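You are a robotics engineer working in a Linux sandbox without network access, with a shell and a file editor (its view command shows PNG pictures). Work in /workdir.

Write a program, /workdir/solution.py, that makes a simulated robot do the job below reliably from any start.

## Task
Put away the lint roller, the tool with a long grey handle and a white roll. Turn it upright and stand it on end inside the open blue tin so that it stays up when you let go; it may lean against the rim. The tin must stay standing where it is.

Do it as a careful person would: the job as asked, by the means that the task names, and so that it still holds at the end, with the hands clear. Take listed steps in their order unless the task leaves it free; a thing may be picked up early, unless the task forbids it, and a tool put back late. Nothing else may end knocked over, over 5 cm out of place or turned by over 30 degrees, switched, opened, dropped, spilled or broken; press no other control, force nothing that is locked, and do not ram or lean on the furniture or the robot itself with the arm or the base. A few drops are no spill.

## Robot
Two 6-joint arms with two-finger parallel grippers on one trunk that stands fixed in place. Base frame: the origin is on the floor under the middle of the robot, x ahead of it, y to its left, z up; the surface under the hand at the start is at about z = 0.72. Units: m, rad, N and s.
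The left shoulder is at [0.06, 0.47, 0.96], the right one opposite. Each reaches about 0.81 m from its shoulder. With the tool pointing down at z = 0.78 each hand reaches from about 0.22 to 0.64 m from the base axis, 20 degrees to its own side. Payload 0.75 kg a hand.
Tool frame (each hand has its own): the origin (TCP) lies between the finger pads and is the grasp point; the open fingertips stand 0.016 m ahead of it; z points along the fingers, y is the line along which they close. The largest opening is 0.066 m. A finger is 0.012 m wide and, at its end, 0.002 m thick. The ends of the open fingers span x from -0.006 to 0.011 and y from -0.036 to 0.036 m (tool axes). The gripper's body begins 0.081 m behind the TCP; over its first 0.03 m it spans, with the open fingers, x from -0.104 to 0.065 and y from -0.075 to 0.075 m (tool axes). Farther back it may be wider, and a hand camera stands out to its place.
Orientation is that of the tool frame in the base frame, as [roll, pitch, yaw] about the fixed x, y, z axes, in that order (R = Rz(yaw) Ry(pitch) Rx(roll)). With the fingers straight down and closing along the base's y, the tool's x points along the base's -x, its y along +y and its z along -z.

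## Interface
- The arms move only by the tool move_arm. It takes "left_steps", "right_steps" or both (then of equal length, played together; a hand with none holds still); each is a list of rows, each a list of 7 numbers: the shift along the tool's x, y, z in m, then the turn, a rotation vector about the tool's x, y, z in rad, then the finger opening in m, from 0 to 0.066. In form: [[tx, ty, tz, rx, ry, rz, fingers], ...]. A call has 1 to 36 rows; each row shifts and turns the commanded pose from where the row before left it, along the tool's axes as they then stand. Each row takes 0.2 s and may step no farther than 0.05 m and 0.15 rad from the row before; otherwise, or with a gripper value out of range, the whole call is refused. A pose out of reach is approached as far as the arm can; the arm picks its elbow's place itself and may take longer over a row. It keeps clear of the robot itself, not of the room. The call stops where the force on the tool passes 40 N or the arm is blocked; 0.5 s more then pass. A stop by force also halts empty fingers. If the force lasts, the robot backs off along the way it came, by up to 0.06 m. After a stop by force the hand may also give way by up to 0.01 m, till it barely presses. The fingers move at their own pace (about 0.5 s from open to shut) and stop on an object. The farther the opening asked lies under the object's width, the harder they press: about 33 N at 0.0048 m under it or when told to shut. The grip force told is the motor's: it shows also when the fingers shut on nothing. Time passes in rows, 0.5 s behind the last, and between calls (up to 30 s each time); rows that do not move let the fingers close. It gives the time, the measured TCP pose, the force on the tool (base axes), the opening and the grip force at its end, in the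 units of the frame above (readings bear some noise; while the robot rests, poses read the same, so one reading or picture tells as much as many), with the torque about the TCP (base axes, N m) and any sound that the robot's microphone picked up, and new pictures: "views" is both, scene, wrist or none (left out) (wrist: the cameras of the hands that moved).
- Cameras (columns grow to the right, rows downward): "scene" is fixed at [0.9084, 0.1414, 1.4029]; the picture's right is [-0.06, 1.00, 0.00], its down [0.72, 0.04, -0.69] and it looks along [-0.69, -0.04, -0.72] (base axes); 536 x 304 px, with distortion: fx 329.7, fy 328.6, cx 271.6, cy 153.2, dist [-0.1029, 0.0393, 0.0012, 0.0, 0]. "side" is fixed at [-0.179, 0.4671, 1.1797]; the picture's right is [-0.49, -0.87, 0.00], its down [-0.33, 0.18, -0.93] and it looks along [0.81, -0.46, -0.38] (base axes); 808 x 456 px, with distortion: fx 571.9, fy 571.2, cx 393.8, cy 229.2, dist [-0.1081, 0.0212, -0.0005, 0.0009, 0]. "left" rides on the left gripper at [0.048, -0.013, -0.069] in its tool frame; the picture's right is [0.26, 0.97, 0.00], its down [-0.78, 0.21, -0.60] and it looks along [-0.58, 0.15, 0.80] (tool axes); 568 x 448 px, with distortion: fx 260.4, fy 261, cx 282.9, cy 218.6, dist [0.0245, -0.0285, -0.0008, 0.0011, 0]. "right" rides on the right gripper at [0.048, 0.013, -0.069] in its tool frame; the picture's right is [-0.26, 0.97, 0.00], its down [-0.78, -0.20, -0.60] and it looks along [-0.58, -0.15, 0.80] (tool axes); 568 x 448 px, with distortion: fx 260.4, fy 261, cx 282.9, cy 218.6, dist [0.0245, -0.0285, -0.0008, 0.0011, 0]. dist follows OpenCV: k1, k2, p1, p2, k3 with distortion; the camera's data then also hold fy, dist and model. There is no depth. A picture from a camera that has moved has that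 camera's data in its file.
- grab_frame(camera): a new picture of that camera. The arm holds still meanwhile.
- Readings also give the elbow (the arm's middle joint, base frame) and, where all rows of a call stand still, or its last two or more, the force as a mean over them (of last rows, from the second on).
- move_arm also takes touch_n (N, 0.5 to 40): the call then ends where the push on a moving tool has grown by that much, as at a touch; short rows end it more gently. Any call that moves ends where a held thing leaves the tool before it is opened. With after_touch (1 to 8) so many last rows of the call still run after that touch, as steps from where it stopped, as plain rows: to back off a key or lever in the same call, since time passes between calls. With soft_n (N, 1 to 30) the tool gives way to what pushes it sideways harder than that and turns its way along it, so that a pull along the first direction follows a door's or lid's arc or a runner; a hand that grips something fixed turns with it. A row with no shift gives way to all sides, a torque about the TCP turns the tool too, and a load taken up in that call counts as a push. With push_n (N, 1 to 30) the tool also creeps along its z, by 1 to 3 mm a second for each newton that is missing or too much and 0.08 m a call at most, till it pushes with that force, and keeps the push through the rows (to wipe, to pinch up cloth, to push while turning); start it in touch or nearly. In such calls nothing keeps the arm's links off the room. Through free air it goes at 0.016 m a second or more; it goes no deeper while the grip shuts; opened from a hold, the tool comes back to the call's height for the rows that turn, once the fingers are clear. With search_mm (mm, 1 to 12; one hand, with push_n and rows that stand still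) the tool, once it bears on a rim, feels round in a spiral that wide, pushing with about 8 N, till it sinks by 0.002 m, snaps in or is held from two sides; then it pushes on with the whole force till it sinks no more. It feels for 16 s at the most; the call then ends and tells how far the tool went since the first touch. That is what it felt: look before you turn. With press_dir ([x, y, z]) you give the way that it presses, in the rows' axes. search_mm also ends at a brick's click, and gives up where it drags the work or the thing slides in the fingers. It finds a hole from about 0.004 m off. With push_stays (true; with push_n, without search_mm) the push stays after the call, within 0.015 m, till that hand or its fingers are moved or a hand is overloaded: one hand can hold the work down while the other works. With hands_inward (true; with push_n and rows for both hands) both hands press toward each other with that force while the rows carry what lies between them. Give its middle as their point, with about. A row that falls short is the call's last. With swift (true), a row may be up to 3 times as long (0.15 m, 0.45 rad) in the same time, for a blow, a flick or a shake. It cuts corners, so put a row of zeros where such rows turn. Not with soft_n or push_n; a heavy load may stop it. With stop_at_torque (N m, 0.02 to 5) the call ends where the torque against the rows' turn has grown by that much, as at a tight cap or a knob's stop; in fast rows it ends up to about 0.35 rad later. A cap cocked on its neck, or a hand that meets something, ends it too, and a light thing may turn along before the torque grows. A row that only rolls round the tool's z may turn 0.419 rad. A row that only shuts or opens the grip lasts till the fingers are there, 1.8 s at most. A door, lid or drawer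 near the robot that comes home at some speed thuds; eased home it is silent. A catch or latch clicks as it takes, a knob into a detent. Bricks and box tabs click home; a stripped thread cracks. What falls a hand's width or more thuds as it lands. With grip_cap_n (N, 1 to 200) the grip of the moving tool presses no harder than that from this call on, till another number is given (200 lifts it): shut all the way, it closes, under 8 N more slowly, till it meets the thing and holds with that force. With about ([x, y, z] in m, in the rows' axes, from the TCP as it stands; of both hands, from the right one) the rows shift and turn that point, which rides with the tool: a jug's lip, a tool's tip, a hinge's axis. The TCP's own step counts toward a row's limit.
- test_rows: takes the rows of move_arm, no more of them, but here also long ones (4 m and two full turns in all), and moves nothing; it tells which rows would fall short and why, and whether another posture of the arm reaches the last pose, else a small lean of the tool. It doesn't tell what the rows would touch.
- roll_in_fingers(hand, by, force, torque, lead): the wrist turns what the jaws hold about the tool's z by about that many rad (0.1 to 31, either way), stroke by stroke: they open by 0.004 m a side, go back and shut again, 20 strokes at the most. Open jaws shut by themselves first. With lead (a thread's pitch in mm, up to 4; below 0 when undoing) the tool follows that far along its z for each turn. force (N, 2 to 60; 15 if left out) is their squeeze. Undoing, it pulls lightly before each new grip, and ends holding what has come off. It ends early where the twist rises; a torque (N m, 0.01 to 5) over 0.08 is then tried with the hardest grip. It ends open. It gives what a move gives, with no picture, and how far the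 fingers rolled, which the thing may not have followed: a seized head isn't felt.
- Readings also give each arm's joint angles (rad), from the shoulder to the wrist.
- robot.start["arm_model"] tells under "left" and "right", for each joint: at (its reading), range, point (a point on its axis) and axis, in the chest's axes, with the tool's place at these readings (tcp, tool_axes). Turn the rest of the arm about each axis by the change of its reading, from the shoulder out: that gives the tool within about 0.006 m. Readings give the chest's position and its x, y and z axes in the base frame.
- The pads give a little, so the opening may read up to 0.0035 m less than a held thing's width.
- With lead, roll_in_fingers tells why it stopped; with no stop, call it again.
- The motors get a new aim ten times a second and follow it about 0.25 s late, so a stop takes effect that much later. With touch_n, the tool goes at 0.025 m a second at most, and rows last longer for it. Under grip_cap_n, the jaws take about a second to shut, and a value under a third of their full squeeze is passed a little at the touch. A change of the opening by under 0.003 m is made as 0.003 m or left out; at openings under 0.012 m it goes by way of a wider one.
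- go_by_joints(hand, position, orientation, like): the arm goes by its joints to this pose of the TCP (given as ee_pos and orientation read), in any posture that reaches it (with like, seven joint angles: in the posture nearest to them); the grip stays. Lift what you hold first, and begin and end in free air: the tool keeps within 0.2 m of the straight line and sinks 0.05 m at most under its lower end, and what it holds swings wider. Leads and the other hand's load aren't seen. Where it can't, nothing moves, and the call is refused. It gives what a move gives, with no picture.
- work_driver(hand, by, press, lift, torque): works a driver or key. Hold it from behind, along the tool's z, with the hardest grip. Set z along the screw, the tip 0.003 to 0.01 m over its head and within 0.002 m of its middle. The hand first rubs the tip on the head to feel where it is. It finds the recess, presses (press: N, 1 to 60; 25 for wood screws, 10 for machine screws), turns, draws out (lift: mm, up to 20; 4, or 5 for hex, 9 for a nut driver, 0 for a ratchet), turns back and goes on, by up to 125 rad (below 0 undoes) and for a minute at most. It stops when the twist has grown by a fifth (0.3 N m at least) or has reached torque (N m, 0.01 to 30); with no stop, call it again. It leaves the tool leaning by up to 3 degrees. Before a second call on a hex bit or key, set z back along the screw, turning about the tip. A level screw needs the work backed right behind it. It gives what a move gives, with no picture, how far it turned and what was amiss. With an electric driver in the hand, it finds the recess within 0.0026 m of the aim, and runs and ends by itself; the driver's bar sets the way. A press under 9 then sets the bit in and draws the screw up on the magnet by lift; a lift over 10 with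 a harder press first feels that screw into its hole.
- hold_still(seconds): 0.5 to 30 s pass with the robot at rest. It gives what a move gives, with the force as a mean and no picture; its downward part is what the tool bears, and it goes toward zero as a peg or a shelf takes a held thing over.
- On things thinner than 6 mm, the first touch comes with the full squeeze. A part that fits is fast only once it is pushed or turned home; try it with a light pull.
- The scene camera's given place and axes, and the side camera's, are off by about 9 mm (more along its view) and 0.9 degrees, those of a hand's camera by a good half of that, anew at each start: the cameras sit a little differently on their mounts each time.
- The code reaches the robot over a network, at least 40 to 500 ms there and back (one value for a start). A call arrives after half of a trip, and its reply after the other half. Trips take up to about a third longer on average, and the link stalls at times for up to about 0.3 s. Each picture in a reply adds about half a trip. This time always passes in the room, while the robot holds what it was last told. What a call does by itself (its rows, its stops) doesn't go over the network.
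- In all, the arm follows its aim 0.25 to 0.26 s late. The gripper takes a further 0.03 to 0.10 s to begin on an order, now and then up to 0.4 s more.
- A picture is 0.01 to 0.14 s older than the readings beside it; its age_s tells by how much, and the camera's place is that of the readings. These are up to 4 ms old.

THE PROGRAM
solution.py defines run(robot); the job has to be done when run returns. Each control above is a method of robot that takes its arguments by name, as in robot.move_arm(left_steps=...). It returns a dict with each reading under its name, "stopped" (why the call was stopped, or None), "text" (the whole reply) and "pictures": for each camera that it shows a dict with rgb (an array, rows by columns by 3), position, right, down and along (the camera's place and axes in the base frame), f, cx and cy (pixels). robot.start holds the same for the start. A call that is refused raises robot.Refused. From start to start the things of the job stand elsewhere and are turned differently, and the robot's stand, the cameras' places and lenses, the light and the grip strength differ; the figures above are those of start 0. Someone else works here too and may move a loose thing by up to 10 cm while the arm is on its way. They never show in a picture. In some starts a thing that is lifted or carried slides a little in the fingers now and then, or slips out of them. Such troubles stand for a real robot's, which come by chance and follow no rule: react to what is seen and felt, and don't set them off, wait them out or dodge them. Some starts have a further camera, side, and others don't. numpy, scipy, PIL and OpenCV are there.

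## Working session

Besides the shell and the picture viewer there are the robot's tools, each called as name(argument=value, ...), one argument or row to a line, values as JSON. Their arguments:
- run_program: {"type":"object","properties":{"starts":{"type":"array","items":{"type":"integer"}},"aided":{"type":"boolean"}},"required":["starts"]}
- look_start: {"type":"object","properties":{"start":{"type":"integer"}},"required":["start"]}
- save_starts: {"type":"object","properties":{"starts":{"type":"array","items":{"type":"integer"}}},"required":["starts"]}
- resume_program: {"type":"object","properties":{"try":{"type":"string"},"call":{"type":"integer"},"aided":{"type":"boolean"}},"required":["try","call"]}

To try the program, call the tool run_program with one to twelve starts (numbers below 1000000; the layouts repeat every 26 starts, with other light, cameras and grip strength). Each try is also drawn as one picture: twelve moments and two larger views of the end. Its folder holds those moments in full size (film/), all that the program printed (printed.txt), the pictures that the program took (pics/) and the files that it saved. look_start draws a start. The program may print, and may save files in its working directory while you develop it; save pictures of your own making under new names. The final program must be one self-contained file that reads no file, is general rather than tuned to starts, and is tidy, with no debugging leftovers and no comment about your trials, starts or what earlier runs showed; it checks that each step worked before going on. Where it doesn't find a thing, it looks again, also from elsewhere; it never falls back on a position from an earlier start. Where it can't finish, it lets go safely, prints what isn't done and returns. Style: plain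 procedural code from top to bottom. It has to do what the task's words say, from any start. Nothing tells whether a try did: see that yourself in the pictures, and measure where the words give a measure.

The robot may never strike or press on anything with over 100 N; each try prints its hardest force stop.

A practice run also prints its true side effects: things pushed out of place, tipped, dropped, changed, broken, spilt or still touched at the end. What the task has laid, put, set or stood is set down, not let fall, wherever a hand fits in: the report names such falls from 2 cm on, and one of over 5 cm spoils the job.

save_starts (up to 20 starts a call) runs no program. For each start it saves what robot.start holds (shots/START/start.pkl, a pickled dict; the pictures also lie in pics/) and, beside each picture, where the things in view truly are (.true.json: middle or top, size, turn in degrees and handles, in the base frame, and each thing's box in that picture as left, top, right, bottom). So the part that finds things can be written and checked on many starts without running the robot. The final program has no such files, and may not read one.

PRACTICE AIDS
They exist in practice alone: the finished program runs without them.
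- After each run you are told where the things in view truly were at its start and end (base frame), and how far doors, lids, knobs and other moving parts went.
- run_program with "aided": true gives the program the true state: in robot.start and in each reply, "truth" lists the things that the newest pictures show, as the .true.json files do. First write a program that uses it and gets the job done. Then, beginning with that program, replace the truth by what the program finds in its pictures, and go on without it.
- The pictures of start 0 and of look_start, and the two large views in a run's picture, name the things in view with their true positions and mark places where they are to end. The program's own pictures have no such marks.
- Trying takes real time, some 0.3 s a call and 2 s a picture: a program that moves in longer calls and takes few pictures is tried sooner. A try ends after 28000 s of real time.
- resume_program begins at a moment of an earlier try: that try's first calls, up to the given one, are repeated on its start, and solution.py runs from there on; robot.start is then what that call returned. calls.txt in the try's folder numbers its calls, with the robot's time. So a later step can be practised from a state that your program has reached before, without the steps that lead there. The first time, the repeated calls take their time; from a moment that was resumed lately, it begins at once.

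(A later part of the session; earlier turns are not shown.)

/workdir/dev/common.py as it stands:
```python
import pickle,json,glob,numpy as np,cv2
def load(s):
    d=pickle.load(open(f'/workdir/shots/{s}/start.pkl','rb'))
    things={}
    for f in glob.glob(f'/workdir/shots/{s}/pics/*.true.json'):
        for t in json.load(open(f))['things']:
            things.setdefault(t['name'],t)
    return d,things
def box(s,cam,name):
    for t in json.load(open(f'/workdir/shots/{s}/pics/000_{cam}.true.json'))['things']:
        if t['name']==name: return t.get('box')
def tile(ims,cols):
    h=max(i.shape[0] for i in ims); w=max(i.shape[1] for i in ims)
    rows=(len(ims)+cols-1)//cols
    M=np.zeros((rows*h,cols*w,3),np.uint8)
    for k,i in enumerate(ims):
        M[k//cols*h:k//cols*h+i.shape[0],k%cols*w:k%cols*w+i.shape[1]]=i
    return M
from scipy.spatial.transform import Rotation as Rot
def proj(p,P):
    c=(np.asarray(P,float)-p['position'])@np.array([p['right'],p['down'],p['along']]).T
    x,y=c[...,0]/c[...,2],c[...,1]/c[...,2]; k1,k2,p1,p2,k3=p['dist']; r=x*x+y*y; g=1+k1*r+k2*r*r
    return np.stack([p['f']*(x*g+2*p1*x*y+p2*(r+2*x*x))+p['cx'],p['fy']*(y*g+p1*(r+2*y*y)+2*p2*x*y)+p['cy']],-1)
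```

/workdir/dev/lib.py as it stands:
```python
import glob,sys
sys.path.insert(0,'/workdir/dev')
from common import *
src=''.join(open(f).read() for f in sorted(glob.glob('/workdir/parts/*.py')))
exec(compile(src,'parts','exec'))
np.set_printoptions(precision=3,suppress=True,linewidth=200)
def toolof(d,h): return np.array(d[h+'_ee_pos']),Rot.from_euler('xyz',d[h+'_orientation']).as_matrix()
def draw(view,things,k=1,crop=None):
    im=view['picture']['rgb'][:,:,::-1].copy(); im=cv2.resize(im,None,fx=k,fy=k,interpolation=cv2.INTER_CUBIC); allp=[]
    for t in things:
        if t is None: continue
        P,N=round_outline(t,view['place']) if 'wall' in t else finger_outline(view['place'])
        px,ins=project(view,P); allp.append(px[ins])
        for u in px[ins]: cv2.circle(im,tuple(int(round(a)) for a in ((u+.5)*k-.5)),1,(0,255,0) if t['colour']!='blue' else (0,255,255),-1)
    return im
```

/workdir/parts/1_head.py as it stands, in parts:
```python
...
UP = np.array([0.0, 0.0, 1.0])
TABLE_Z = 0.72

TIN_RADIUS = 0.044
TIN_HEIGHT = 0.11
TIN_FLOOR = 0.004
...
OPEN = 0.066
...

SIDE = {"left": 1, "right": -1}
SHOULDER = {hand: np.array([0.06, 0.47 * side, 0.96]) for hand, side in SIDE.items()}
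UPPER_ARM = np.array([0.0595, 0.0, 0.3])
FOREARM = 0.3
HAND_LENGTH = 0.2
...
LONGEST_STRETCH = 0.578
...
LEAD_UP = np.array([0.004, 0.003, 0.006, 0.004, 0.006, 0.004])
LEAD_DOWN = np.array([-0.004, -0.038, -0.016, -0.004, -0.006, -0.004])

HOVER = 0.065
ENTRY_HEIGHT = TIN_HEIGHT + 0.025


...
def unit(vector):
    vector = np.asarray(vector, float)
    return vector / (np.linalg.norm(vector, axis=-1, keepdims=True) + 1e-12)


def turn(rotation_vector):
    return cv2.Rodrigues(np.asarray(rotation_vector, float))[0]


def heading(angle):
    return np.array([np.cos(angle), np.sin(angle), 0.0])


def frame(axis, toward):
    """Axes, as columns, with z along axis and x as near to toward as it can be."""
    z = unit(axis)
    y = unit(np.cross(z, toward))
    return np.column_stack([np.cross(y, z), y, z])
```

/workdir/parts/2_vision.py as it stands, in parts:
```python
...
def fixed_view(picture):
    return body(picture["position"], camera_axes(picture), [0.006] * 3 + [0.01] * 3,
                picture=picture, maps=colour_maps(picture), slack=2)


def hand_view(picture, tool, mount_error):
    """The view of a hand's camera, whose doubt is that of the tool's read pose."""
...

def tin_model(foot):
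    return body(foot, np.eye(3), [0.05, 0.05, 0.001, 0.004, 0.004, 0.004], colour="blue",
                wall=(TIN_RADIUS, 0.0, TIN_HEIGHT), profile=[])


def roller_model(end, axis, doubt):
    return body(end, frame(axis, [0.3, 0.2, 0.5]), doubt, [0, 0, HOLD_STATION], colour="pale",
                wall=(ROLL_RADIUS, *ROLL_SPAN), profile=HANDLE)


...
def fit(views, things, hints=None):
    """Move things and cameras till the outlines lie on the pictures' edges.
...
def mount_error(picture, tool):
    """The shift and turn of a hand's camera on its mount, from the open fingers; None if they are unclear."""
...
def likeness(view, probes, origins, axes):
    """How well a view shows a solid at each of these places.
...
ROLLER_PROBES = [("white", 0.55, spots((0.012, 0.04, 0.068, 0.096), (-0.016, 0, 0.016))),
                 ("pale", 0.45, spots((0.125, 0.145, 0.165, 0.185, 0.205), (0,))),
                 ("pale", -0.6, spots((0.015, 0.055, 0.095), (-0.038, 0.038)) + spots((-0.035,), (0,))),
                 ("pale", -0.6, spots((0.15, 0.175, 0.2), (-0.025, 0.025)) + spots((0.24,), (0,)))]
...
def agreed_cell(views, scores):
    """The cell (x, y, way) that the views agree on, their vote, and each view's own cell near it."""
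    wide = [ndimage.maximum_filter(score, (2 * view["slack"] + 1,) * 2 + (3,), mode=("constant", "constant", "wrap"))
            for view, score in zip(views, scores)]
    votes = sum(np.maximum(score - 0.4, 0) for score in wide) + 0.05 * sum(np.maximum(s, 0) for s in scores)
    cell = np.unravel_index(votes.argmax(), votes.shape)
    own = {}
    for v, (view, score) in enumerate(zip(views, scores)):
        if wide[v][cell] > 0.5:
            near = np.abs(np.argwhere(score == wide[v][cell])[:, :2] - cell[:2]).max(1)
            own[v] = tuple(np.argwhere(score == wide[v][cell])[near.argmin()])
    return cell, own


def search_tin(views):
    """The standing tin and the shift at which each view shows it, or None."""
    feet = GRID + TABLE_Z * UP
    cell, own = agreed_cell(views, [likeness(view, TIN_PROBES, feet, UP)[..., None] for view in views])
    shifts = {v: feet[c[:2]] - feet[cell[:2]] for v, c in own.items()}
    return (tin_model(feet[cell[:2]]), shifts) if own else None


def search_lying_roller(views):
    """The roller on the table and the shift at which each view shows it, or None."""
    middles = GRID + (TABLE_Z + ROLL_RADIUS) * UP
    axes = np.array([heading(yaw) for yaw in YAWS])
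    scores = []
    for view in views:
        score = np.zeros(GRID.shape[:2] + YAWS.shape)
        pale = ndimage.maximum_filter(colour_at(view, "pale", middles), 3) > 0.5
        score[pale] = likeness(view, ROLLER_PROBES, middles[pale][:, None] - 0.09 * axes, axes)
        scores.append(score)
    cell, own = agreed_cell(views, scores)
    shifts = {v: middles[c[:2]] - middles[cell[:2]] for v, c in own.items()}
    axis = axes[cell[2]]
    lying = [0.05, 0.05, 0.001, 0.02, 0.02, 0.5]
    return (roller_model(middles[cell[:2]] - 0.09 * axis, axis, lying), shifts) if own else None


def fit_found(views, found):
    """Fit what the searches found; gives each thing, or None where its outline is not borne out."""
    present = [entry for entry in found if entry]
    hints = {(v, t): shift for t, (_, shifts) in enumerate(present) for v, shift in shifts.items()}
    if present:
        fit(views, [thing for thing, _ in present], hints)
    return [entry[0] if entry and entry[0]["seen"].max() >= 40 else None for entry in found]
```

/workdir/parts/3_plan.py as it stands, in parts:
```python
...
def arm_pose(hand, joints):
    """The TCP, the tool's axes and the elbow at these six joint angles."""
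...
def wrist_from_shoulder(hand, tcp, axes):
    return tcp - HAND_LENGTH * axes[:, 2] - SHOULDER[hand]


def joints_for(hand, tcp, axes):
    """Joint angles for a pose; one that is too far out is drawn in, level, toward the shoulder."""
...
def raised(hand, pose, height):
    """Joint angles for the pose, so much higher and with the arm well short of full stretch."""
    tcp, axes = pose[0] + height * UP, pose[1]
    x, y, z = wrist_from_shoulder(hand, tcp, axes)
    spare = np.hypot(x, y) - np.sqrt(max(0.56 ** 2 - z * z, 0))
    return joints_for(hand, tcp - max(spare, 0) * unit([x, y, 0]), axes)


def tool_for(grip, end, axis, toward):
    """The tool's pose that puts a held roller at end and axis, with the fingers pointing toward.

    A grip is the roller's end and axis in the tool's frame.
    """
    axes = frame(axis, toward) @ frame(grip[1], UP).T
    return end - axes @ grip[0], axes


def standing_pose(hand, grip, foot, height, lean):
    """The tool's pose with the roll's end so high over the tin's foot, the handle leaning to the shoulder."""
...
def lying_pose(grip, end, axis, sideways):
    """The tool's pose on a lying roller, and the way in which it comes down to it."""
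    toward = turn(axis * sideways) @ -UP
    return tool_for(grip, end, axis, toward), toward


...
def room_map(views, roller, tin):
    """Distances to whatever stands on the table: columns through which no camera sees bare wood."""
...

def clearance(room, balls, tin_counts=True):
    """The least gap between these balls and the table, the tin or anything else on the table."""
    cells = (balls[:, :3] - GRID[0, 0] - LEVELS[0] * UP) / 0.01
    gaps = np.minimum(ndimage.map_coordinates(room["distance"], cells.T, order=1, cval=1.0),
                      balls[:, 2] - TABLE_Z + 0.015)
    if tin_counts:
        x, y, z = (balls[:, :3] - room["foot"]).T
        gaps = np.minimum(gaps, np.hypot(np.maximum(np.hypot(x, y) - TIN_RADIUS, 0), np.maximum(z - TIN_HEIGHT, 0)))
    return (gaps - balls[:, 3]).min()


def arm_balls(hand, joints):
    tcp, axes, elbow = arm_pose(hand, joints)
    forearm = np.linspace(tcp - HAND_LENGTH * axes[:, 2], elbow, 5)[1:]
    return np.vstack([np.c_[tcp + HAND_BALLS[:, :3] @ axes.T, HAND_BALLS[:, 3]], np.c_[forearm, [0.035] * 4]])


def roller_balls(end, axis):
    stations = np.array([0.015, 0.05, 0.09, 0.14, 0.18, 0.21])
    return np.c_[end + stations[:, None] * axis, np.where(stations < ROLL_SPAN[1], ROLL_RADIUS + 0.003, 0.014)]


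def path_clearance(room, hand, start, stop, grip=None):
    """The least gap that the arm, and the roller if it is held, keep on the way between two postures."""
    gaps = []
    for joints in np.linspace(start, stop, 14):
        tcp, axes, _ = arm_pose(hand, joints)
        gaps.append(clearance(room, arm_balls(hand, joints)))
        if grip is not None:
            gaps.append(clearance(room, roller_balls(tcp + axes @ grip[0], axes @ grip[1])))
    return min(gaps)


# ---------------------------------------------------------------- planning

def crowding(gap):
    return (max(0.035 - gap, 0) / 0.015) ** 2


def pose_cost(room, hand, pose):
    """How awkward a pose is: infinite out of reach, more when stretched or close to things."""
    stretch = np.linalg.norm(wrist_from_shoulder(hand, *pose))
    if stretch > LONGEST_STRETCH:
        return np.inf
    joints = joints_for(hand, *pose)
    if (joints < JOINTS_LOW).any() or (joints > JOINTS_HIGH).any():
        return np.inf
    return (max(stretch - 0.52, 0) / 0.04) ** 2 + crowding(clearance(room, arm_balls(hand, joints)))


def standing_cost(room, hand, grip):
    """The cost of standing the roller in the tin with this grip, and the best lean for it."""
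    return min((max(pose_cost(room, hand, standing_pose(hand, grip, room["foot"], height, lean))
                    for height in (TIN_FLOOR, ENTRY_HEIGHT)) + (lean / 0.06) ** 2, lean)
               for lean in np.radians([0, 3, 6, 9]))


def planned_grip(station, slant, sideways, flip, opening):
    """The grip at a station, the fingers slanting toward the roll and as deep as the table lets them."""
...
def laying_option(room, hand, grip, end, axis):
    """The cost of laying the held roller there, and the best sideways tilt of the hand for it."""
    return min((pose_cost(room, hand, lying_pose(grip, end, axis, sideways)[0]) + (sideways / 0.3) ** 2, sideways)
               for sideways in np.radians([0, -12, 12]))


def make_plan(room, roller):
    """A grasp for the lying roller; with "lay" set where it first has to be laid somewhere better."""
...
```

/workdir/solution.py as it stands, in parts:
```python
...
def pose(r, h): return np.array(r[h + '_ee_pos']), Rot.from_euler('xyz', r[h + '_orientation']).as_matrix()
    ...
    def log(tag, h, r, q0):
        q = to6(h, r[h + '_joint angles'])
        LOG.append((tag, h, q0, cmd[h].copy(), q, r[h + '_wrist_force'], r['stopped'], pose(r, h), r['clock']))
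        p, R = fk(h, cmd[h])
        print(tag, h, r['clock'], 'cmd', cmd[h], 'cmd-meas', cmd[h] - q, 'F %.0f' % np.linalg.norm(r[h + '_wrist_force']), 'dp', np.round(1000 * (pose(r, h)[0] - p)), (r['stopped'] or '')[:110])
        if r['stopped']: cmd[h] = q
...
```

```bash
cd /workdir; python - <<'E'
import re
p='parts/3_plan.py'; s=open(p).read()
old=s[s.index('def path_clearance'):s.index('def pose_cost')]
new='''# ---------------------------------------------------------------- planning

def crowding(gap):
    return (max(0.035 - gap, 0) / 0.015) ** 2


def path_crowding(room, hand, start, stop, grip):
    """How close the arm, and the roller if it is held, come to things on the way between two postures."""
    total = 0
    for joints in np.linspace(start, stop, 14):
        total += crowding(clearance(room, arm_balls(hand, joints)) - 0.01)
        if grip is not None:
            total += crowding(clearance(room, roller_balls(*held_pose(arm_pose(hand, joints), grip))) - 0.01)
    return total


def waypoint(room, hand, low, far, grip=None):
    """A posture above the low one, just high enough for a clear way between that and the far one."""
    postures = [raised(hand, arm_pose(hand, low), height) for height in np.arange(0.0, 0.25, 0.03)]
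    costs = [path_crowding(room, hand, low, joints, grip) + path_crowding(room, hand, joints, far, grip) + 0.05 * number
             for number, joints in enumerate(postures)]
    return postures[np.argmin(costs)]


'''
s=s.replace(old,new)
s=s.replace('''def clearance(room, balls, tin_counts=True):''','''def clearance(room, balls):''')
s=s.replace('''    gaps = np.minimum(ndimage.map_coordinates(room["distance"], cells.T, order=1, cval=1.0),
                      balls[:, 2] - TABLE_Z + 0.015)
    if tin_counts:
        x, y, z = (balls[:, :3] - room["foot"]).T
        gaps = np.minimum(gaps, np.hypot(np.maximum(np.hypot(x, y) - TIN_RADIUS, 0), np.maximum(z - TIN_HEIGHT, 0)))
    return (gaps - balls[:, 3]).min()
''','''    x, y, z = (balls[:, :3] - room["foot"]).T
    to_tin = np.hypot(np.maximum(np.hypot(x, y) - TIN_RADIUS, 0), np.maximum(z - TIN_HEIGHT, 0))
    to_others = ndimage.map_coordinates(room["distance"], cells.T, order=1, cval=1.0)
    return (np.min([z + 0.015, to_tin, to_others], 0) - balls[:, 3]).min()
''')
s=s.replace('''def tool_for(grip, end, axis, toward):
    """The tool's pose that puts a held roller at end and axis, with the fingers pointing toward.

    A grip is the roller's end and axis in the tool's frame.
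    """
''','''def within_reach(hand, tcp, axes):
    """Joint angles for the pose, with the hand tilted a little where that spares the arm's stretch."""
    wrist = wrist_from_shoulder(hand, tcp, axes)
    hinge = np.cross(axes[:, 2], unit(wrist))
    tilt = np.clip((np.linalg.norm(wrist) - LONGEST_STRETCH) / (HAND_LENGTH * np.linalg.norm(hinge) + 1e-6), 0, 0.15)
    return joints_for(hand, tcp, turn(tilt * unit(hinge)) @ axes)


def resting_posture(hand, swing):
    """Fingers down and high over the hand's own end of the table, the camera turned to its middle."""
    tcp = SHOULDER[hand] + 0.33 * heading(-SIDE[hand] * swing) + 0.08 * UP
    return joints_for(hand, tcp, frame(-UP, tcp - TABLE_MIDDLE))


def watching_posture(hand, foot, distance):
    """The hand so far short of the tin, its camera looking at the rim and the space above it."""
    outward = unit((foot - SHOULDER[hand]) * [1, 1, 0])
    return joints_for(hand, foot - distance * outward + 0.28 * UP, frame(outward - UP, -UP))


def held_pose(tool, grip):
    """The held roller's end and axis. A grip is that end and axis in the tool's frame."""
    return tool[0] + tool[1] @ grip[0], tool[1] @ grip[1]


def tool_for(grip, end, axis, toward):
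    """The tool's pose that puts a held roller at end and axis, with the fingers pointing toward."""
''')
open(p,'w').write(s)
p='parts/1_head.py'; s=open(p).read()
s=s.replace('TABLE_Z = 0.72\n','TABLE_Z = 0.72\nTABLE_MIDDLE = np.array([0.55, 0.05, TABLE_Z])\n')
s=s.replace('SIDE = {"left": 1, "right": -1}\n','SIDE = {"left": 1, "right": -1}\nOTHER = {"left": "right", "right": "left"}\n')
s=s.replace('''HOVER = 0.065
ENTRY_HEIGHT = TIN_HEIGHT + 0.025
''','''LEAD_LIMIT = np.array([0.02, 0.08, 0.05, 0.02, 0.04, 0.02])
# The tool's longest step in a row.
BRISK, STEADY, GENTLE = 0.035, 0.022, 0.01

REST_SWING = 0.3
HOVER = 0.065
ENTRY_HEIGHT = TIN_HEIGHT + 0.025
CARRY_HEIGHT = TIN_HEIGHT + 0.055
''').replace('-0.004])\n\nLEAD_LIMIT','-0.004])\nLEAD_LIMIT')
open(p,'w').write(s)
p='parts/2_vision.py'; s=open(p).read()
s=s.replace('''    lying = [0.05, 0.05, 0.001, 0.02, 0.02, 0.5]
    return (roller_model(middles[cell[:2]] - 0.09 * axis, axis, lying), shifts) if own else None
''','''    return (roller_model(middles[cell[:2]] - 0.09 * axis, axis, LYING_DOUBT), shifts) if own else None


def search_roller_near(views, roller):
    """The same for a roller that lies about where it was seen before."""
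    end, axis = roller["place"], roller["axes"][:, 2]
    shifts = {}
    for v, view in enumerate(views):
        steps = 0.01 * np.arange(-view["slack"], view["slack"] + 0.1, 0.4)
        grid = np.array(list(itertools.product(steps, steps, [0.0])))
        score = likeness(view, ROLLER_PROBES, end + grid, axis) - np.linalg.norm(grid, axis=1)
        if score.max() > 0.25:
            shifts[v] = grid[ndimage.uniform_filter(score.reshape(len(steps), -1), 3).argmax()]
    return (roller_model(end, axis, LYING_DOUBT), shifts) if shifts else None


def likeliest_roller(views, ends, axes, penalty):
    """The roller at the one of these places that the views show best."""
    best = (sum(likeness(view, ROLLER_PROBES, ends, axes) for view in views) - penalty).argmax()
    return roller_model(ends[best], axes[best], FREE_DOUBT)


def search_held_roller(views, tool, grip):
    """The roller in the fingers, where it may have swivelled or slid."""
    across = unit(np.cross(grip[1], [0, 1, 0]))
    turns = np.array([[0, swivel, 0] + twist * across
                      for swivel in np.arange(-1.5, 1.51, 0.06) for twist in np.arange(-0.12, 0.13, 0.06)])
    slides = np.array([along * grip[1] + deeper * across + [0, aside, 0] for along in np.arange(-0.036, 0.025, 0.012)
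                       for deeper in (-0.008, 0, 0.008) for aside in (-0.008, 0, 0.008)])
    axes = tool[1] @ Rotation.from_rotvec(turns).as_matrix()
    ends = tool[0] + (grip[0] + slides) @ axes.transpose(0, 2, 1)
    penalty = 0.3 * np.linalg.norm(turns, axis=1)[:, None] + 3 * np.linalg.norm(slides, axis=1)
    return likeliest_roller(views, ends.reshape(-1, 3), np.repeat(axes @ grip[1], len(slides), 0), penalty.ravel())


def search_standing_roller(views, tin):
    """The roller on the tin's floor, upright or leaning."""
    slopes = np.array(list(itertools.product(np.arange(-0.4, 0.41, 0.04), repeat=2)))
    offsets = np.array(list(itertools.product((-0.01, 0, 0.01), repeat=2)))
    slopes, offsets = np.repeat(slopes, len(offsets), 0), np.tile(offsets, (len(slopes), 1))
    ends = tin["place"] + np.c_[offsets - 0.04 * slopes, TIN_FLOOR + 0.015 * np.linalg.norm(slopes, axis=1)]
    return likeliest_roller(views, ends, unit(np.c_[slopes, np.ones(len(slopes))]), 0)
''')
s=s.replace('''def tin_model(foot):''','''LYING_DOUBT = [0.05, 0.05, 0.001, 0.02, 0.02, 0.5]
FREE_DOUBT = [0.008, 0.008, 0.008, 0.15, 0.15, 0.15]


def tin_model(foot):''')
old=s[s.index('def fit_found'):]
s=s.replace(old,'''def fit_found(views, found):
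    """Fit what the searches found, on copies; gives the views, and each thing or None."""
    views, things = [dict(view) for view in views], [entry and dict(entry[0]) for entry in found]
    hints = {(v, t): shift for t, entry in enumerate(filter(None, found)) for v, shift in entry[1].items()}
    if hints:
        fit(views, list(filter(None, things)), hints)
    return [views] + [thing if thing and thing["seen"].max() >= 25 else None for thing in things]


def as_placed(thing, views):
    """A search's result for a thing that the views need no shift to show."""
    return thing, {v: np.zeros(3) for v in range(len(views))}


def best_roller(fits):
    """Of these fits of views, tin and roller, the one with most of the roller's outline borne out."""
    return max(fits, key=lambda result: result[2]["seen"].sum() if result[2] else 0)


''')
s=s.replace('''    wide = [ndimage''','''    widened = [ndimage''').replace('''            for view, score in zip(views, scores)]
    votes = sum(np.maximum(score - 0.4, 0) for score in wide)''','''               for view, score in zip(views, scores)]
    votes = sum(np.maximum(score - 0.4, 0) for score in widened)''')
s=s.replace('''    for v, (view, score) in enumerate(zip(views, scores)):
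        if wide[v][cell] > 0.5:
            near = np.abs(np.argwhere(score == wide[v][cell])[:, :2] - cell[:2]).max(1)
            own[v] = tuple(np.argwhere(score == wide[v][cell])[near.argmin()])
''','''    for v, (score, wide) in enumerate(zip(scores, widened)):
        if wide[cell] > 0.5:
            peaks = np.argwhere(score == wide[cell])
            own[v] = tuple(peaks[np.abs(peaks[:, :2] - cell[:2]).max(1).argmin()])
''')
open(p,'w').write(s)
E
cat > parts/4_move.py <<'E'
# ---------------------------------------------------------------- moving

def tool_read(reading, hand):
    return np.array(reading[hand + "_ee_pos"]), Rotation.from_euler("xyz", reading[hand + "_orientation"]).as_matrix()


def joints_read(reading, hand):
    return joints_for(hand, *tool_read(reading, hand))


def eased(hand, start, stop, pace):
    """Postures from start to stop, one for each row, that speed up and slow down softly."""
    poses = [arm_pose(hand, joints) for joints in np.linspace(start, stop, 9)]
    step = max(max(np.linalg.norm(b[0] - a[0]), np.linalg.norm(b[1] - a[1]) / 5.6) for a, b in zip(poses, poses[1:]))
    shares = np.linspace(0, 1, int(4 * np.pi * step / pace) + 2)[1:]
    return [start + (stop - start) * np.sin(share * np.pi / 2) ** 2 for share in shares]


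def play(state, hand, postures):
    """Command these postures as rows; False if the arm was stopped."""
    poses = [arm_pose(hand, joints) for joints in [state["aim"][hand], *postures]]
    rows = [np.r_[(b[0] - a[0]) @ a[1], Rotation.from_matrix(a[1].T @ b[1]).as_rotvec(), state["opening"][hand]].tolist()
            for a, b in zip(poses, poses[1:])]
    for first in range(0, len(rows), 36):
        state["reading"] = state["robot"].move_arm(**{hand + "_steps": rows[first:first + 36]})
        if state["reading"]["stopped"]:
            state["aim"][hand] = joints_read(state["reading"], hand)
            return False
    state["aim"][hand] = postures[-1]
    return True


def travel(state, hand, target, pace):
    """Turn the joints to target, each command leading its joint by what friction holds it back."""
    aim, now = state["aim"][hand], joints_read(state["reading"], hand)
    lead = np.where(target > now + 0.002, np.maximum(aim - now, LEAD_UP), aim - now)
    lead = np.where(target < now - 0.002, np.minimum(aim - now, LEAD_DOWN), lead)
    lead = np.clip(lead, -LEAD_LIMIT, LEAD_LIMIT)
    return play(state, hand, eased(hand, aim, now + lead, BRISK) + eased(hand, now + lead, target + lead, pace))


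def set_fingers(state, hand, opening):
    state["opening"][hand] = opening
    play(state, hand, [state["aim"][hand]] * 4)


def holding(state, hand):
    return state["opening"][hand] == 0 and state["reading"][hand + "_finger_gap"] > 0.012


# ---------------------------------------------------------------- looking

def calibrate(state, reading, hand):
    """Find how the hand's camera sits on its mount, once a picture shows the open fingers clearly."""
    if hand not in state["mount"] and reading[hand + "_finger_gap"] > OPEN - 0.001:
        error = mount_error(reading["pictures"][hand], tool_read(reading, hand))
        if error is not None:
            state["mount"][hand] = error


def take_views(state, hands):
    """New views from these hands' cameras, followed by those of the fixed cameras."""
    views = []
    for camera in [*hands, *state["fixed"]]:
        reading = state["reading"] = state["robot"].grab_frame(camera=camera)
        picture = reading["pictures"][camera]
        if camera in SIDE:
            calibrate(state, reading, camera)
            views.append(hand_view(picture, tool_read(reading, camera), state["mount"].get(camera, np.zeros(6))))
        else:
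            views.append(fixed_view(picture))
    return views


def survey(state):
    """The views, the tin and the roller, lying or standing in the tin; looks from further places for what is missing."""
    for swing in (REST_SWING, 0.65, 0.0, REST_SWING):
        for hand in SIDE:
            posture = resting_posture(hand, swing)
            if np.abs(posture - joints_read(state["reading"], hand)).max() > 0.1:
                travel(state, hand, posture, BRISK)
        views = take_views(state, SIDE)
        views, tin, roller = lying = fit_found(views, [search_tin(views), search_lying_roller(views)])
        if tin:
            standing = [as_placed(tin, views), as_placed(search_standing_roller(views, tin), views)]
            views, tin, roller = best_roller([lying, fit_found(views, standing)])
        if tin and roller:
            break
    return views, tin, roller


def see_lying(state, hand, roller):
    """The roller under the hand, and the error of the tool's read pose; None if that camera does not show it."""
    views = take_views(state, [hand])
    tin = search_tin(views)
    views, _, roller = best_roller([fit_found(views, [tin, found])
                                    for found in (search_roller_near(views, roller), search_lying_roller(views))])
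    return (roller, views[0]["moved"]) if roller and roller["seen"][0] >= 25 else (None, None)


def see_held(state, hand, grip):
    """The tin, and the grip on the roller as it is now, errors of the read pose included; None if unclear."""
    views = take_views(state, [OTHER[hand]])
    views, tin = fit_found(views, [search_tin(views)])
    if not tin:
        return None, None
    tcp, axes = tool = tool_read(state["reading"], hand)
    rollers = roller_model(*held_pose(tool, grip), FREE_DOUBT), search_held_roller(views, tool, grip)
    views, tin, roller = best_roller([fit_found(views, [as_placed(tin, views), as_placed(roller, views)])
                                      for roller in rollers])
    if not tin or not roller or (roller["seen"] >= 15).sum() < 2:
        return None, None
    return tin, ((roller["place"] - tcp) @ axes, roller["axes"][:, 2] @ axes)


E
cat > parts/5_job.py <<'E'
# ---------------------------------------------------------------- the job

def stands_in(roller, tin):
    offset = roller["place"] - tin["place"]
    return np.hypot(*offset[:2]) < TIN_RADIUS - 0.01 and offset[2] < 0.03 and roller["axes"][2, 2] > 0.85


def grasp_posture(plan, roller, error, above):
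    """The posture so far above the planned grasp, allowing for the error of the tool's read pose."""
    (tcp, axes), toward = lying_pose(plan["grip"], roller["place"], roller["axes"][:, 2], plan["sideways"])
    return within_reach(plan["hand"], tcp - above * toward - error[:3], turn(-error[3:]) @ axes)


def displacement(roller, earlier):
    return np.linalg.norm(roller_balls(roller["place"], roller["axes"][:, 2])
                          - roller_balls(earlier["place"], earlier["axes"][:, 2]), axis=1).max()


def take_roller(state, room, plan, roller):
    """Come down on the roller step by step, looking each time, and shut the fingers; True if they hold it."""
    hand, planned, error = plan["hand"], roller, np.zeros(6)
    over = waypoint(room, hand, grasp_posture(plan, roller, error, HOVER), joints_read(state["reading"], hand))
    if not travel(state, hand, over, BRISK):
        return False
    steps = [HOVER, 0.025, 0.0]
    for _ in range(9):
        if not travel(state, hand, grasp_posture(plan, roller, error, steps[0]), STEADY if steps[0] == HOVER else GENTLE):
            return False
        roller, error = see_lying(state, hand, roller)
        if not roller or displacement(roller, planned) > 0.025:
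            print("The roller is no longer where it was; looking for it again.")
            return False
        tcp, axes, _ = arm_pose(hand, grasp_posture(plan, roller, error, steps[0]))
        along, aside, deeper = np.abs((tcp - tool_read(state["reading"], hand)[0]) @ axes)
        slack = 0.005 + 0.15 * steps[0]
        if along < 2 * slack and aside < slack and deeper < slack:
            steps.pop(0)
            if not steps:
                set_fingers(state, hand, 0.0)
                return abs(state["reading"][hand + "_finger_gap"] - plan["width"]) < 0.009
            if state["opening"][hand] != plan["opening"]:
                set_fingers(state, hand, plan["opening"])
    return False


def back_off(state, hand, direction, distance, pace):
    """Move the tool straight along direction."""
    tcp, axes = tool_read(state["reading"], hand)
    return travel(state, hand, within_reach(hand, tcp + distance * unit(direction), axes), pace)


def carry(state, room, hand, grip, posture):
    """Bring the held roller to a posture by a clear way; True if it arrives in the fingers."""
    over = waypoint(room, hand, joints_read(state["reading"], hand), posture, grip)
    return travel(state, hand, over, STEADY) and travel(state, hand, posture, STEADY) and holding(state, hand)


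def laying_posture(room, hand, grip, place, above):
    sideways = laying_option(room, hand, grip, *place)[1]
    (tcp, axes), _ = lying_pose(grip, *place, sideways)
    return within_reach(hand, tcp + above * UP, axes)


def lay_down(state, room, hand, grip, place):
    """Lay the held roller on the table and let it go."""
    if not carry(state, room, hand, grip, laying_posture(room, hand, grip, place, HOVER)):
        return
    for above in (0.025, -0.002):
        grip = see_held(state, hand, grip)[1] or grip
        if not travel(state, hand, laying_posture(room, hand, grip, place, above), GENTLE):
            return
    set_fingers(state, hand, OPEN)


def standing_posture(room, hand, grip, height):
    lean = standing_cost(room, hand, grip)[1]
    return joints_for(hand, *standing_pose(hand, grip, room["foot"], height, lean))


def stand_in_tin(state, room, hand, grip):
    """Turn the held roller upright over the tin, lower it by what the cameras show, and let it go on the floor."""
    if not carry(state, room, hand, grip, standing_posture(room, hand, grip, CARRY_HEIGHT)):
        return
    distances = itertools.cycle((0.25, 0.2, 0.3))
    travel(state, OTHER[hand], watching_posture(OTHER[hand], room["foot"], next(distances)), BRISK)
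    for _ in range(16):
        tin, seen = see_held(state, hand, grip)
        if not holding(state, hand):
            return
        if not tin:
            travel(state, OTHER[hand], watching_posture(OTHER[hand], room["foot"], next(distances)), BRISK)
            continue
        room["foot"], grip = tin["place"], seen
        end, axis = held_pose(tool_read(state["reading"], hand), grip)
        height = end[2] - room["foot"][2]
        wanted = held_pose(arm_pose(hand, standing_posture(room, hand, grip, height)), grip)
        miss = np.abs(roller_balls(end, axis) - roller_balls(*wanted))[:3, :2].max()
        if height < TIN_FLOOR + 0.007 and miss < 0.02:
            set_fingers(state, hand, OPEN)
            return
        if height > TIN_HEIGHT:
            height = ENTRY_HEIGHT if miss > 0.006 or height > ENTRY_HEIGHT + 0.015 else height - 0.05
        elif miss < 0.02:
            height = max(height - 0.05 * (miss < 0.01), TIN_FLOOR - 0.002)
        else:
            back_off(state, hand, UP, CARRY_HEIGHT - height, GENTLE)
            continue
        if not travel(state, hand, standing_posture(room, hand, grip, height), GENTLE):
            return


def withdraw(state, room, hand):
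    """Draw the open hand back along its fingers, then up and away to its resting place."""
    if state["opening"][hand] == 0:
        set_fingers(state, hand, OPEN)
    back_off(state, hand, -tool_read(state["reading"], hand)[1][:, 2], 0.09, GENTLE)
    set_fingers(state, hand, OPEN)
    rest = resting_posture(hand, REST_SWING)
    travel(state, hand, waypoint(room, hand, joints_read(state["reading"], hand), rest), STEADY)
    travel(state, hand, rest, BRISK)


def run(robot):
    start = robot.start
    state = dict(robot=robot, reading=start, mount={}, opening={hand: OPEN for hand in SIDE},
                 aim={hand: joints_read(start, hand) for hand in SIDE},
                 fixed=[camera for camera in start["pictures"] if camera not in SIDE])
    for hand in SIDE:
        calibrate(state, start, hand)
    for _ in range(8):
        views, tin, roller = survey(state)
        if not tin or not roller:
            print("Not done: I cannot find the", "lint roller." if tin else "blue tin.")
            return
        if stands_in(roller, tin):
            print("The lint roller stands in the tin.")
            return
        room = room_map(views, roller, tin)
        plan = make_plan(room, roller)
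        if plan["cost"] == np.inf:
            print("Not done: the lint roller or the tin is out of reach.")
            return
        hand = plan["hand"]
        if take_roller(state, room, plan, roller) and back_off(state, hand, UP, HOVER, GENTLE):
            grip = see_held(state, hand, plan["grip"])[1] or plan["grip"]
            if plan["lay"]:
                lay_down(state, room, hand, grip, plan["lay"])
            else:
                stand_in_tin(state, room, hand, grip)
        withdraw(state, room, hand)
    print("Not done: the lint roller is not in the tin.")
E
cat > dev/trace.py <<'E'


# ================= development tracing (not part of the final program)
import pickle as _pk, time as _time
np.set_printoptions(precision=3, suppress=True, linewidth=220)
_LOG, _OUT = [], []
def _say(*a): _OUT.append(' '.join(str(x) for x in a))
class _Spy:
    def __init__(s, r): s.r = r; s.start = r.start; s.Refused = r.Refused; s.keep('start', {}, r.start); s.truth = {}
    def keep(s, name, kw, rep):
        d = {k: v for k, v in rep.items() if k != 'pictures'}
        d['pictures'] = {c: {k: v for k, v in p.items() if k != 'rgb'} for c, p in rep.get('pictures', {}).items()}
        _LOG.append((name, kw, d))
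    def __getattr__(s, name):
        def f(**kw):
            rep = getattr(s.r, name)(**kw); s.keep(name, kw, rep)
            for t in rep.get('truth') or []: s.truth[t['name']] = t
            if rep.get('stopped'): _say('   !! STOP', rep['stopped'][:200])
            return rep
        return f
_S = {}
def _wrap(name, after):
    f = globals()[name]
    def g(*a, **k):
        pre = _S.get('state') and {h: joints_read(_S['state']['reading'], h) for h in SIDE}
        t0 = _time.process_time(); r = f(*a, **k); after(r, pre, _time.process_time() - t0, *a, **k); return r
    globals()[name] = g
def _hd(): return '#%d %.1f' % (len(_LOG) - 1, _LOG[-1][2].get('clock', 0))
def _a_travel(r, pre, dt, state, hand, target, pace):
    now = joints_read(state['reading'], hand); p = tool_read(state['reading'], hand)
    _say(_hd(), 'travel', hand[0], 'to', arm_pose(hand, target)[0], 'dp', np.round(1000 * (p[0] - arm_pose(hand, target)[0])), 'way', target - pre[hand], 'lead', np.round(1000 * (state['aim'][hand] - now)), 'F %.0f' % np.linalg.norm(state['reading'][hand + '_wrist_force']), 'st %.3f' % np.linalg.norm(wrist_from_shoulder(hand, *p)), 'gap', state['reading'][hand + '_finger_gap'], 'j5', state['reading'][hand + '_joint angles'][4])
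def _tr(): 
    t = _S['state']['robot'].truth; r = t.get('lint roller'); n = t.get('pegs tin')
    return ('TRUE c', r['centre'], 'yaw', r.get('yaw'), 'tilt', r.get('tilt'), 'tin', n and n['centre']) if r else ()
def _rol(r): return ('c', r['place'] + 0.1085 * r['axes'][:, 2], 'ax', r['axes'][:, 2], 'seen', r['seen']) if r else ('None',)
def _a_survey(r, pre, dt, state): _say(_hd(), 'survey %.1fs' % dt, 'tin', r[1] and (r[1]['place'], r[1]['seen']), *_rol(r[2]), *_tr(), 'mounts', list(state['mount']))
def _a_best(r, pre, dt, fits): _S['best'] = r; _S['all'] = [f[2]['seen'] if f[2] else None for f in fits]
def _a_lying(r, pre, dt, state, hand, roller): _say(_hd(), 'lying %.1fs' % dt, *_rol(r[0]), 'err', r[0] and np.round(r[1] * [1e3, 1e3, 1e3, 57, 57, 57], 1), 'all', _S['all'], *_tr())
def _a_held(r, pre, dt, state, hand, grip):
    v, tin, rol = _S['best']
    _say(_hd(), 'held %.1fs' % dt, 'grip', r[1], 'end-foot', tin and rol and np.round(1000 * (rol['place'] - tin['place'])), *_rol(rol), 'tin', tin and (tin['place'], tin['seen']), 'all', _S['all'], *_tr())
def _a_plan(r, pre, dt, room, roller): _say('plan %.1fs' % dt, r)
def _a_fing(r, pre, dt, state, hand, opening): _say(_hd(), 'fingers', hand, opening, state['reading'][hand + '_finger_gap'], state['reading'][hand + '_grip_force'])
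def _a_cal(r, pre, dt, state, *a): _S['state'] = state
for _n, _f in dict(travel=_a_travel, survey=_a_survey, best_roller=_a_best, see_lying=_a_lying, see_held=_a_held, make_plan=_a_plan, set_fingers=_a_fing, calibrate=_a_cal).items(): _wrap(_n, _f)
_run = run
def run(robot):
    _LOG.clear(); _OUT.clear(); _S.clear()
    try: _run(_Spy(robot))
    finally:
        open('trace.txt', 'w').write('\n'.join(_OUT) + '\n'); _pk.dump(_LOG, open('log.pkl', 'wb'))
E
cat > mk.sh <<'E'
#!/bin/bash
cd /workdir
if [ "$1" = final ]; then cat parts/*.py > solution.py; else cat parts/*.py dev/trace.py > solution.py; fi
python -m py_compile solution.py && rm -rf __pycache__
E
chmod +x mk.sh; ./mk.sh; cd dev; python - <<'E'
from lib import *
for s in range(0,40,3):
    d,t=load(s)
    for h in SIDE:
        a=np.array(d[h+'_joint angles']); sg=-SIDE[h]
        print(s,h,joints_read(d,h)-np.array([sg*a[0],a[1],a[3],sg*a[4],a[5],sg*a[6]]),d[h+'_ee_pos'],d[h+'_orientation'],d['pictures']['side']['position'])
for h in SIDE:
    print(resting_posture(h,0.3),resting_posture(h,0.65),resting_posture(h,0),watching_posture(h,np.array([.45,-.15,.72]),.3),watching_posture(h,np.array([.6,.05,.72]),.2))
E
```

```text
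0 left [-0.001 -0.001 -0.     0.001 -0.001 -0.   ] [0.4464, 0.3178, 0.9532] [3.136, -0.012, 3.141] [-0.179  0.467  1.18 ]
0 right [-0.001 -0.001 -0.001 -0.     0.001  0.001] [0.4028, -0.11, 0.9523] [-3.127, -0.011, -3.14] [-0.179  0.467  1.18 ]
3 left [ 0.001  0.    -0.001  0.     0.001 -0.001] [0.3777, 0.1793, 0.9592] [3.131, -0.011, -3.142] [ 0.605 -0.661  1.056]
3 right [ 0.     0.    -0.001 -0.     0.     0.   ] [0.3985, -0.126, 0.9659] [-3.131, -0.007, 3.142] [ 0.605 -0.661  1.056]
6 left [ 0.001  0.    -0.     0.001 -0.001 -0.002] [0.368, 0.2673, 0.9794] [3.133, -0.012, 3.14] [ 1.253 -0.485  1.147]
6 right [ 0.001 -0.001 -0.001 -0.001  0.001  0.003] [0.3394, -0.0977, 0.9882] [-3.131, -0.011, 3.141] [ 1.253 -0.485  1.147]
9 left [ 0.001  0.001 -0.002  0.001 -0.001 -0.001] [0.3804, 0.2317, 1.0093] [3.135, -0.008, 3.142] [1.005 0.514 1.149]
9 right [ 0.001 -0.    -0.001 -0.002  0.002  0.003] [0.3502, -0.0505, 0.9767] [-3.129, -0.009, -3.142] [1.005 0.514 1.149]
12 left [-0.     0.001  0.     0.002 -0.    -0.002] [0.3413, 0.2414, 1.0476] [3.133, -0.011, 3.142] [0.87  1.065 1.321]
12 right [ 0.     0.002 -0.003 -0.001  0.001  0.003] [0.341, -0.094, 0.9793] [-3.129, -0.008, 3.141] [0.87  1.065 1.321]
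15 left [-0.    -0.002 -0.     0.001  0.    -0.003] [0.3344, 0.1163, 0.9834] [3.131, -0.007, -3.141] [ 0.514 -0.69   1.043]
15 right [ 0.001  0.001 -0.002 -0.001 -0.     0.002] [0.4085, -0.2119, 0.9942] [-3.133, -0.01, -3.14] [ 0.514 -0.69   1.043]
18 left [-0.001 -0.001 -0.001  0.    -0.002 -0.003] [0.3891, 0.2696, 1.0314] [3.135, -0.01, -3.141] [ 0.778 -0.402  1.135]
18 right [ 0.     0.001 -0.002 -0.002  0.002  0.001] [0.344, -0.0818, 1.0053] [-3.129, -0.009, -3.14] [ 0.778 -0.402  1.135]
21 left [ 0.001  0.001 -0.002 -0.     0.002 -0.001] [0.3304, 0.1276, 1.0505] [3.131, -0.011, 3.14] [1.372 0.519 1.266]
21 right [-0.    -0.     0.     0.    -0.001  0.   ] [0.4203, -0.2006, 0.9541] [-3.133, -0.012, 3.142] [1.372 0.519 1.266]
24 left [ 0.001 -0.001  0.001  0.002 -0.001 -0.001] [0.3774, 0.1794, 0.9424] [3.133, -0.01, 3.14] [0.626 0.173 1.561]
24 right [ 0.001  0.    -0.001 -0.001  0.002  0.   ] [0.3254, -0.1388, 1.0416] [-3.131, -0.007, -3.14] [0.626 0.173 1.561]
27 left [ 0.001 -0.    -0.001 -0.001 -0.001  0.001] [0.3555, 0.2204, 1.0225] [3.135, -0.009, 3.14] [1.14  0.241 1.054]
27 right [ 0.    -0.001  0.001 -0.001  0.     0.001] [0.2838, -0.0531, 0.9212] [-3.129, -0.009, 3.14] [1.14  0.241 1.054]
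30 left [-0.001  0.    -0.    -0.     0.001 -0.001] [0.4007, 0.4157, 0.951] [3.14, -0.012, -3.141] [-0.013 -0.476  1.091]
30 right [-0.    -0.     0.002 -0.001 -0.001  0.001] [0.3471, -0.0679, 0.9923] [-3.128, -0.009, -3.141] [-0.013 -0.476  1.091]
33 left [ 0.001 -0.    -0.002 -0.     0.001  0.   ] [0.4554, 0.2726, 0.9449] [3.137, -0.014, 3.141] [ 0.189 -0.59   1.079]
33 right [ 0.001 -0.    -0.001 -0.003  0.     0.001] [0.2824, -0.0633, 0.9219] [-3.131, -0.005, -3.14] [ 0.189 -0.59   1.079]
36 left [ 0.001 -0.001 -0.001  0.001  0.     0.   ] [0.3365, 0.1114, 1.0384] [3.131, -0.007, 3.14] [0.806 0.506 1.167]
36 right [ 0.    -0.001 -0.001 -0.001 -0.    -0.   ] [0.3844, -0.1635, 0.9846] [-3.131, -0.01, -3.14] [0.806 0.506 1.167]
39 left [ 0.     0.    -0.003  0.     0.    -0.002] [0.3786, 0.1793, 1.0106] [3.133, -0.009, -3.141] [ 1.013 -0.289  1.095]
39 right [-0.001 -0.     0.001 -0.002 -0.     0.001] [0.3351, -0.1158, 1.024] [-3.131, -0.003, 3.14] [ 1.013 -0.289  1.095]
[-0.3   -0.094  1.746  0.     1.49   0.774] [-0.65  -0.094  1.746  0.     1.49   0.12 ] [ 0.    -0.094  1.746  0.     1.49   1.207] [-1.009 -0.137  2.134 -0.     0.36   0.   ] [-0.661  0.023  1.948  0.     0.384 -0.   ]
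[ 0.3   -0.094  1.746  0.     1.49  -0.879] [ 0.65  -0.094  1.746  0.     1.49  -0.304] [ 0.    -0.094  1.746  0.     1.49  -1.272] [ 0.687 -1.081  2.692  0.     0.744 -0.   ] [ 0.767  0.224  1.679 -0.     0.453  0.   ]
```

run_program(
  starts=[0],
  aided=true,
)

```text
start 0: the program crashed; ended at 8 s after 3 calls; force stops 0; side effects: none; picture: runs/005_start0/film.png
truly, at the start (base frame, m): lint roller middle [0.454, 0.186, 0.746], turned -178.0 degrees; tin pegs top [0.563, 0.044, 0.724], turned 173.0 degrees; radio tuning knob middle [0.466, 0.442, 0.776], turned to 0.0 degrees (shut 0.0, open 270.0); radio volume knob middle [0.461, 0.489, 0.776], turned to 0.0 degrees (shut 0.0, open 270.0); radio middle [0.507, 0.546, 0.816], turned -84.0 degrees; pegs tin middle [0.563, 0.044, 0.775], turned 173.0 degrees; hand vacuum power button middle [0.674, -0.371, 0.872], slid to -0.0 (shut 0.0, open 0.002); hand vacuum middle [0.666, -0.292, 0.796], turned -84.0 degrees
truly, at the end (base frame, m): lint roller middle [0.454, 0.186, 0.746], turned -178.0 degrees; radio tuning knob middle [0.466, 0.442, 0.776], turned to 0.0 degrees (shut 0.0, open 270.0); radio volume knob middle [0.461, 0.489, 0.776], turned to 0.0 degrees (shut 0.0, open 270.0); radio middle [0.507, 0.546, 0.816], turned -84.0 degrees; hand vacuum power button middle [0.674, -0.371, 0.872], slid to -0.0 (shut 0.0, open 0.002); hand vacuum middle [0.666, -0.292, 0.796], turned -84.0 degrees
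truly, parts that move: radio tuning knob turns from 0 (shut) to 270 (open) degrees: 0 at the start, 0 to 0 on the way, 0 at the end; radio volume knob turns from 0 (shut) to 270 (open) degrees: 0 at the start, 0 to 0 on the way, 0 at the end; hand vacuum power button slides from 0 (shut) to 2 (open) mm: -0 at the start, -0 to -0 on the way, -0 at the end
Traceback (most recent call last):
  File "solution.py", line 1010, in run
    try: _run(_Spy(robot))
         ~~~~^^^^^^^^^^^^^
  File "solution.py", line 941, in run
    views, tin, roller = survey(state)
                         ~~~~~~^^^^^^^
  File "solution.py", line 987, in g
    t0 = _time.process_time(); r = f(*a, **k); after(r, pre, _time.process_time() - t0, *a, **k); return r
                                   ~^^^^^^^^^
  File "solution.py", line 777, in survey
    views = take_views(state, SIDE)
  File "solution.py", line 763, in take_views
    calibrate(state, reading, camera)
    ~~~~~~~~~^^^^^^^^^^^^^^^^^^^^^^^^
  File "solution.py", line 986, in g
    pre = _S.get('state') and {h: joints_read(_S['state']['reading'], h) for h in SIDE}
                                  ~~~~~~~~~~~^^^^^^^^^^^^^^^^^^^^^^^^^^^
  File "solution.py", line 703, in joints_read
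    return joints_for(hand, *tool_read(reading, hand))
                             ~~~~~~~~~^^^^^^^^^^^^^^^
  File "solution.py", line 699, in tool_read
    return np.array(reading[hand + "_ee_pos"]), Rotation.from_euler("xyz", reading[hand + "_orientation"]).as_matrix()
                    ~~~~~~~^^^^^^^^^^^^^^^^^^
KeyError: 'left_ee_pos'
```

```bash
cd /workdir; cat runs/005_start0/trace.txt; python - <<'E'
import pickle
L=pickle.load(open('runs/005_start0/log.pkl','rb'))
print(L[-1][0],L[-1][1],{k:v for k,v in L[-1][2].items() if k!='truth'}); print(L[-2][2]['text']); print(L[-2][2].keys())
E
wc -l solution.py parts/*; ls runs/005_start0/pics; cat runs/005_start0/pics/003_left.json
```

```text
#1 3.6 travel l to [0.375 0.372 1.04 ] dp [-2.  0.  8.] way [ 0.076 -0.337  0.135 -0.001  0.189  1.149] lead [  5. -16.  10.   1.   3.   5.] F 15 st 0.434 gap 0.066 j5 0.0
#2 7.7 travel r to [ 0.375 -0.372  1.04 ] dp [-3. -1.  9.] way [-0.511 -0.624  0.583  0.002  0.023 -1.688] lead [  6. -10.   4. -10.   5.   7.] F 15 st 0.432 gap 0.066 j5 0.012
grab_frame {'camera': 'left'} {'stopped': None, 'text': 'taken', 'taken': '', 'pictures': {'left': {'position': array([0.3381, 0.4096, 1.1168]), 'right': array([0.7271, 0.6864, 0.0106]), 'down': array([ 0.5372, -0.5785,  0.6137]), 'along': array([ 0.4274, -0.4406, -0.7894]), 'f': 260.4, 'cx': 282.9, 'cy': 218.6, 'fy': 261.0, 'dist': array([ 0.0245, -0.0285, -0.0008,  0.0011,  0.    ]), 'model': 'radial', 'age_s': 0.029}}}
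clock: 7.7
left_ee_pos: [0.3735, 0.3727, 1.0484]
left_orientation: [3.126, 0.017, 2.068]
left_wrist_force: [15.1, -5.4, 4.2]
left_torque: [-0.09, -0.33, 0.03]
left_finger_gap: 0.066
left_grip_force: 0.0
left_joint angles: [0.3, -0.117, 0.0, 1.744, 0.0, 1.492, -0.775]
left_elbow: [0.083, 0.4631, 1.2651]
right_ee_pos: [0.3725, -0.3739, 1.0485]
right_orientation: [-3.131, 0.026, -1.963]
right_wrist_force: [13.7, 4.5, 4.7]
right_torque: [-0.02, -0.31, 0.0]
right_finger_gap: 0.066
right_grip_force: 0.0
right_joint angles: [0.29, -0.122, 0.0, 1.749, 0.012, 1.491, -0.89]
right_elbow: [0.0819, -0.464, 1.2649]
right joints allow a turn about the tool's z of: [3.84, -2.094]
chest position: [0.0, -0.0001, 0.9601]
chest axes: [[1.0, 0.0, 0.0], [0.0, 1.0, 0.0], [0.0, 0.0, 1.0]]
dict_keys(['stopped', 'text', 'clock', 'left_ee_pos', 'left_orientation', 'left_wrist_force', 'left_torque', 'left_finger_gap', 'left_grip_force', 'left_joint angles', 'left_elbow', 'right_ee_pos', 'right_orientation', 'right_wrist_force', 'right_torque', 'right_finger_gap', 'right_grip_force', 'right_joint angles', 'right_elbow', "right joints allow a turn about the tool's z of", 'chest position', 'chest axes', 'truth', 'pictures'])
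 1012 solution.py
   86 parts/1_head.py
  352 parts/2_vision.py
  257 parts/3_plan.py
  115 parts/4_move.py
  151 parts/5_job.py
 1973 total
000_left.json
000_left.png
000_right.json
000_right.png
000_scene.json
000_scene.png
000_side.json
000_side.png
004_left.json
004_left.pngcat: runs/005_start0/pics/003_left.json: No such file or directory
```

```bash
cd /workdir; python - <<'E'
p='parts/4_move.py'; s=open(p).read()
old=s[s.index('def calibrate'):s.index('def survey')]
s=s.replace(old,'''def calibrate(state, hand, picture):
    """Find how the hand's camera sits on its mount, once a picture shows the open fingers clearly."""
    if hand not in state["mount"] and state["reading"][hand + "_finger_gap"] > OPEN - 0.001:
        error = mount_error(picture, tool_read(state["reading"], hand))
        if error is not None:
            state["mount"][hand] = error


def take_views(state, hands):
    """New views from these hands' cameras, followed by those of the fixed cameras."""
    state["reading"] = state["robot"].hold_still(seconds=0.5)
    views = []
    for camera in [*hands, *state["fixed"]]:
        picture = state["robot"].grab_frame(camera=camera)["pictures"][camera]
        if camera in SIDE:
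            calibrate(state, camera, picture)
            views.append(hand_view(picture, tool_read(state["reading"], camera), state["mount"].get(camera, np.zeros(6))))
        else:
            views.append(fixed_view(picture))
    return views


''')
open(p,'w').write(s)
p='parts/5_job.py'; s=open(p).read()
s=s.replace('calibrate(state, start, hand)','calibrate(state, hand, start["pictures"][hand])')
open(p,'w').write(s)
E
./mk.sh
```

```text
(no output)
```

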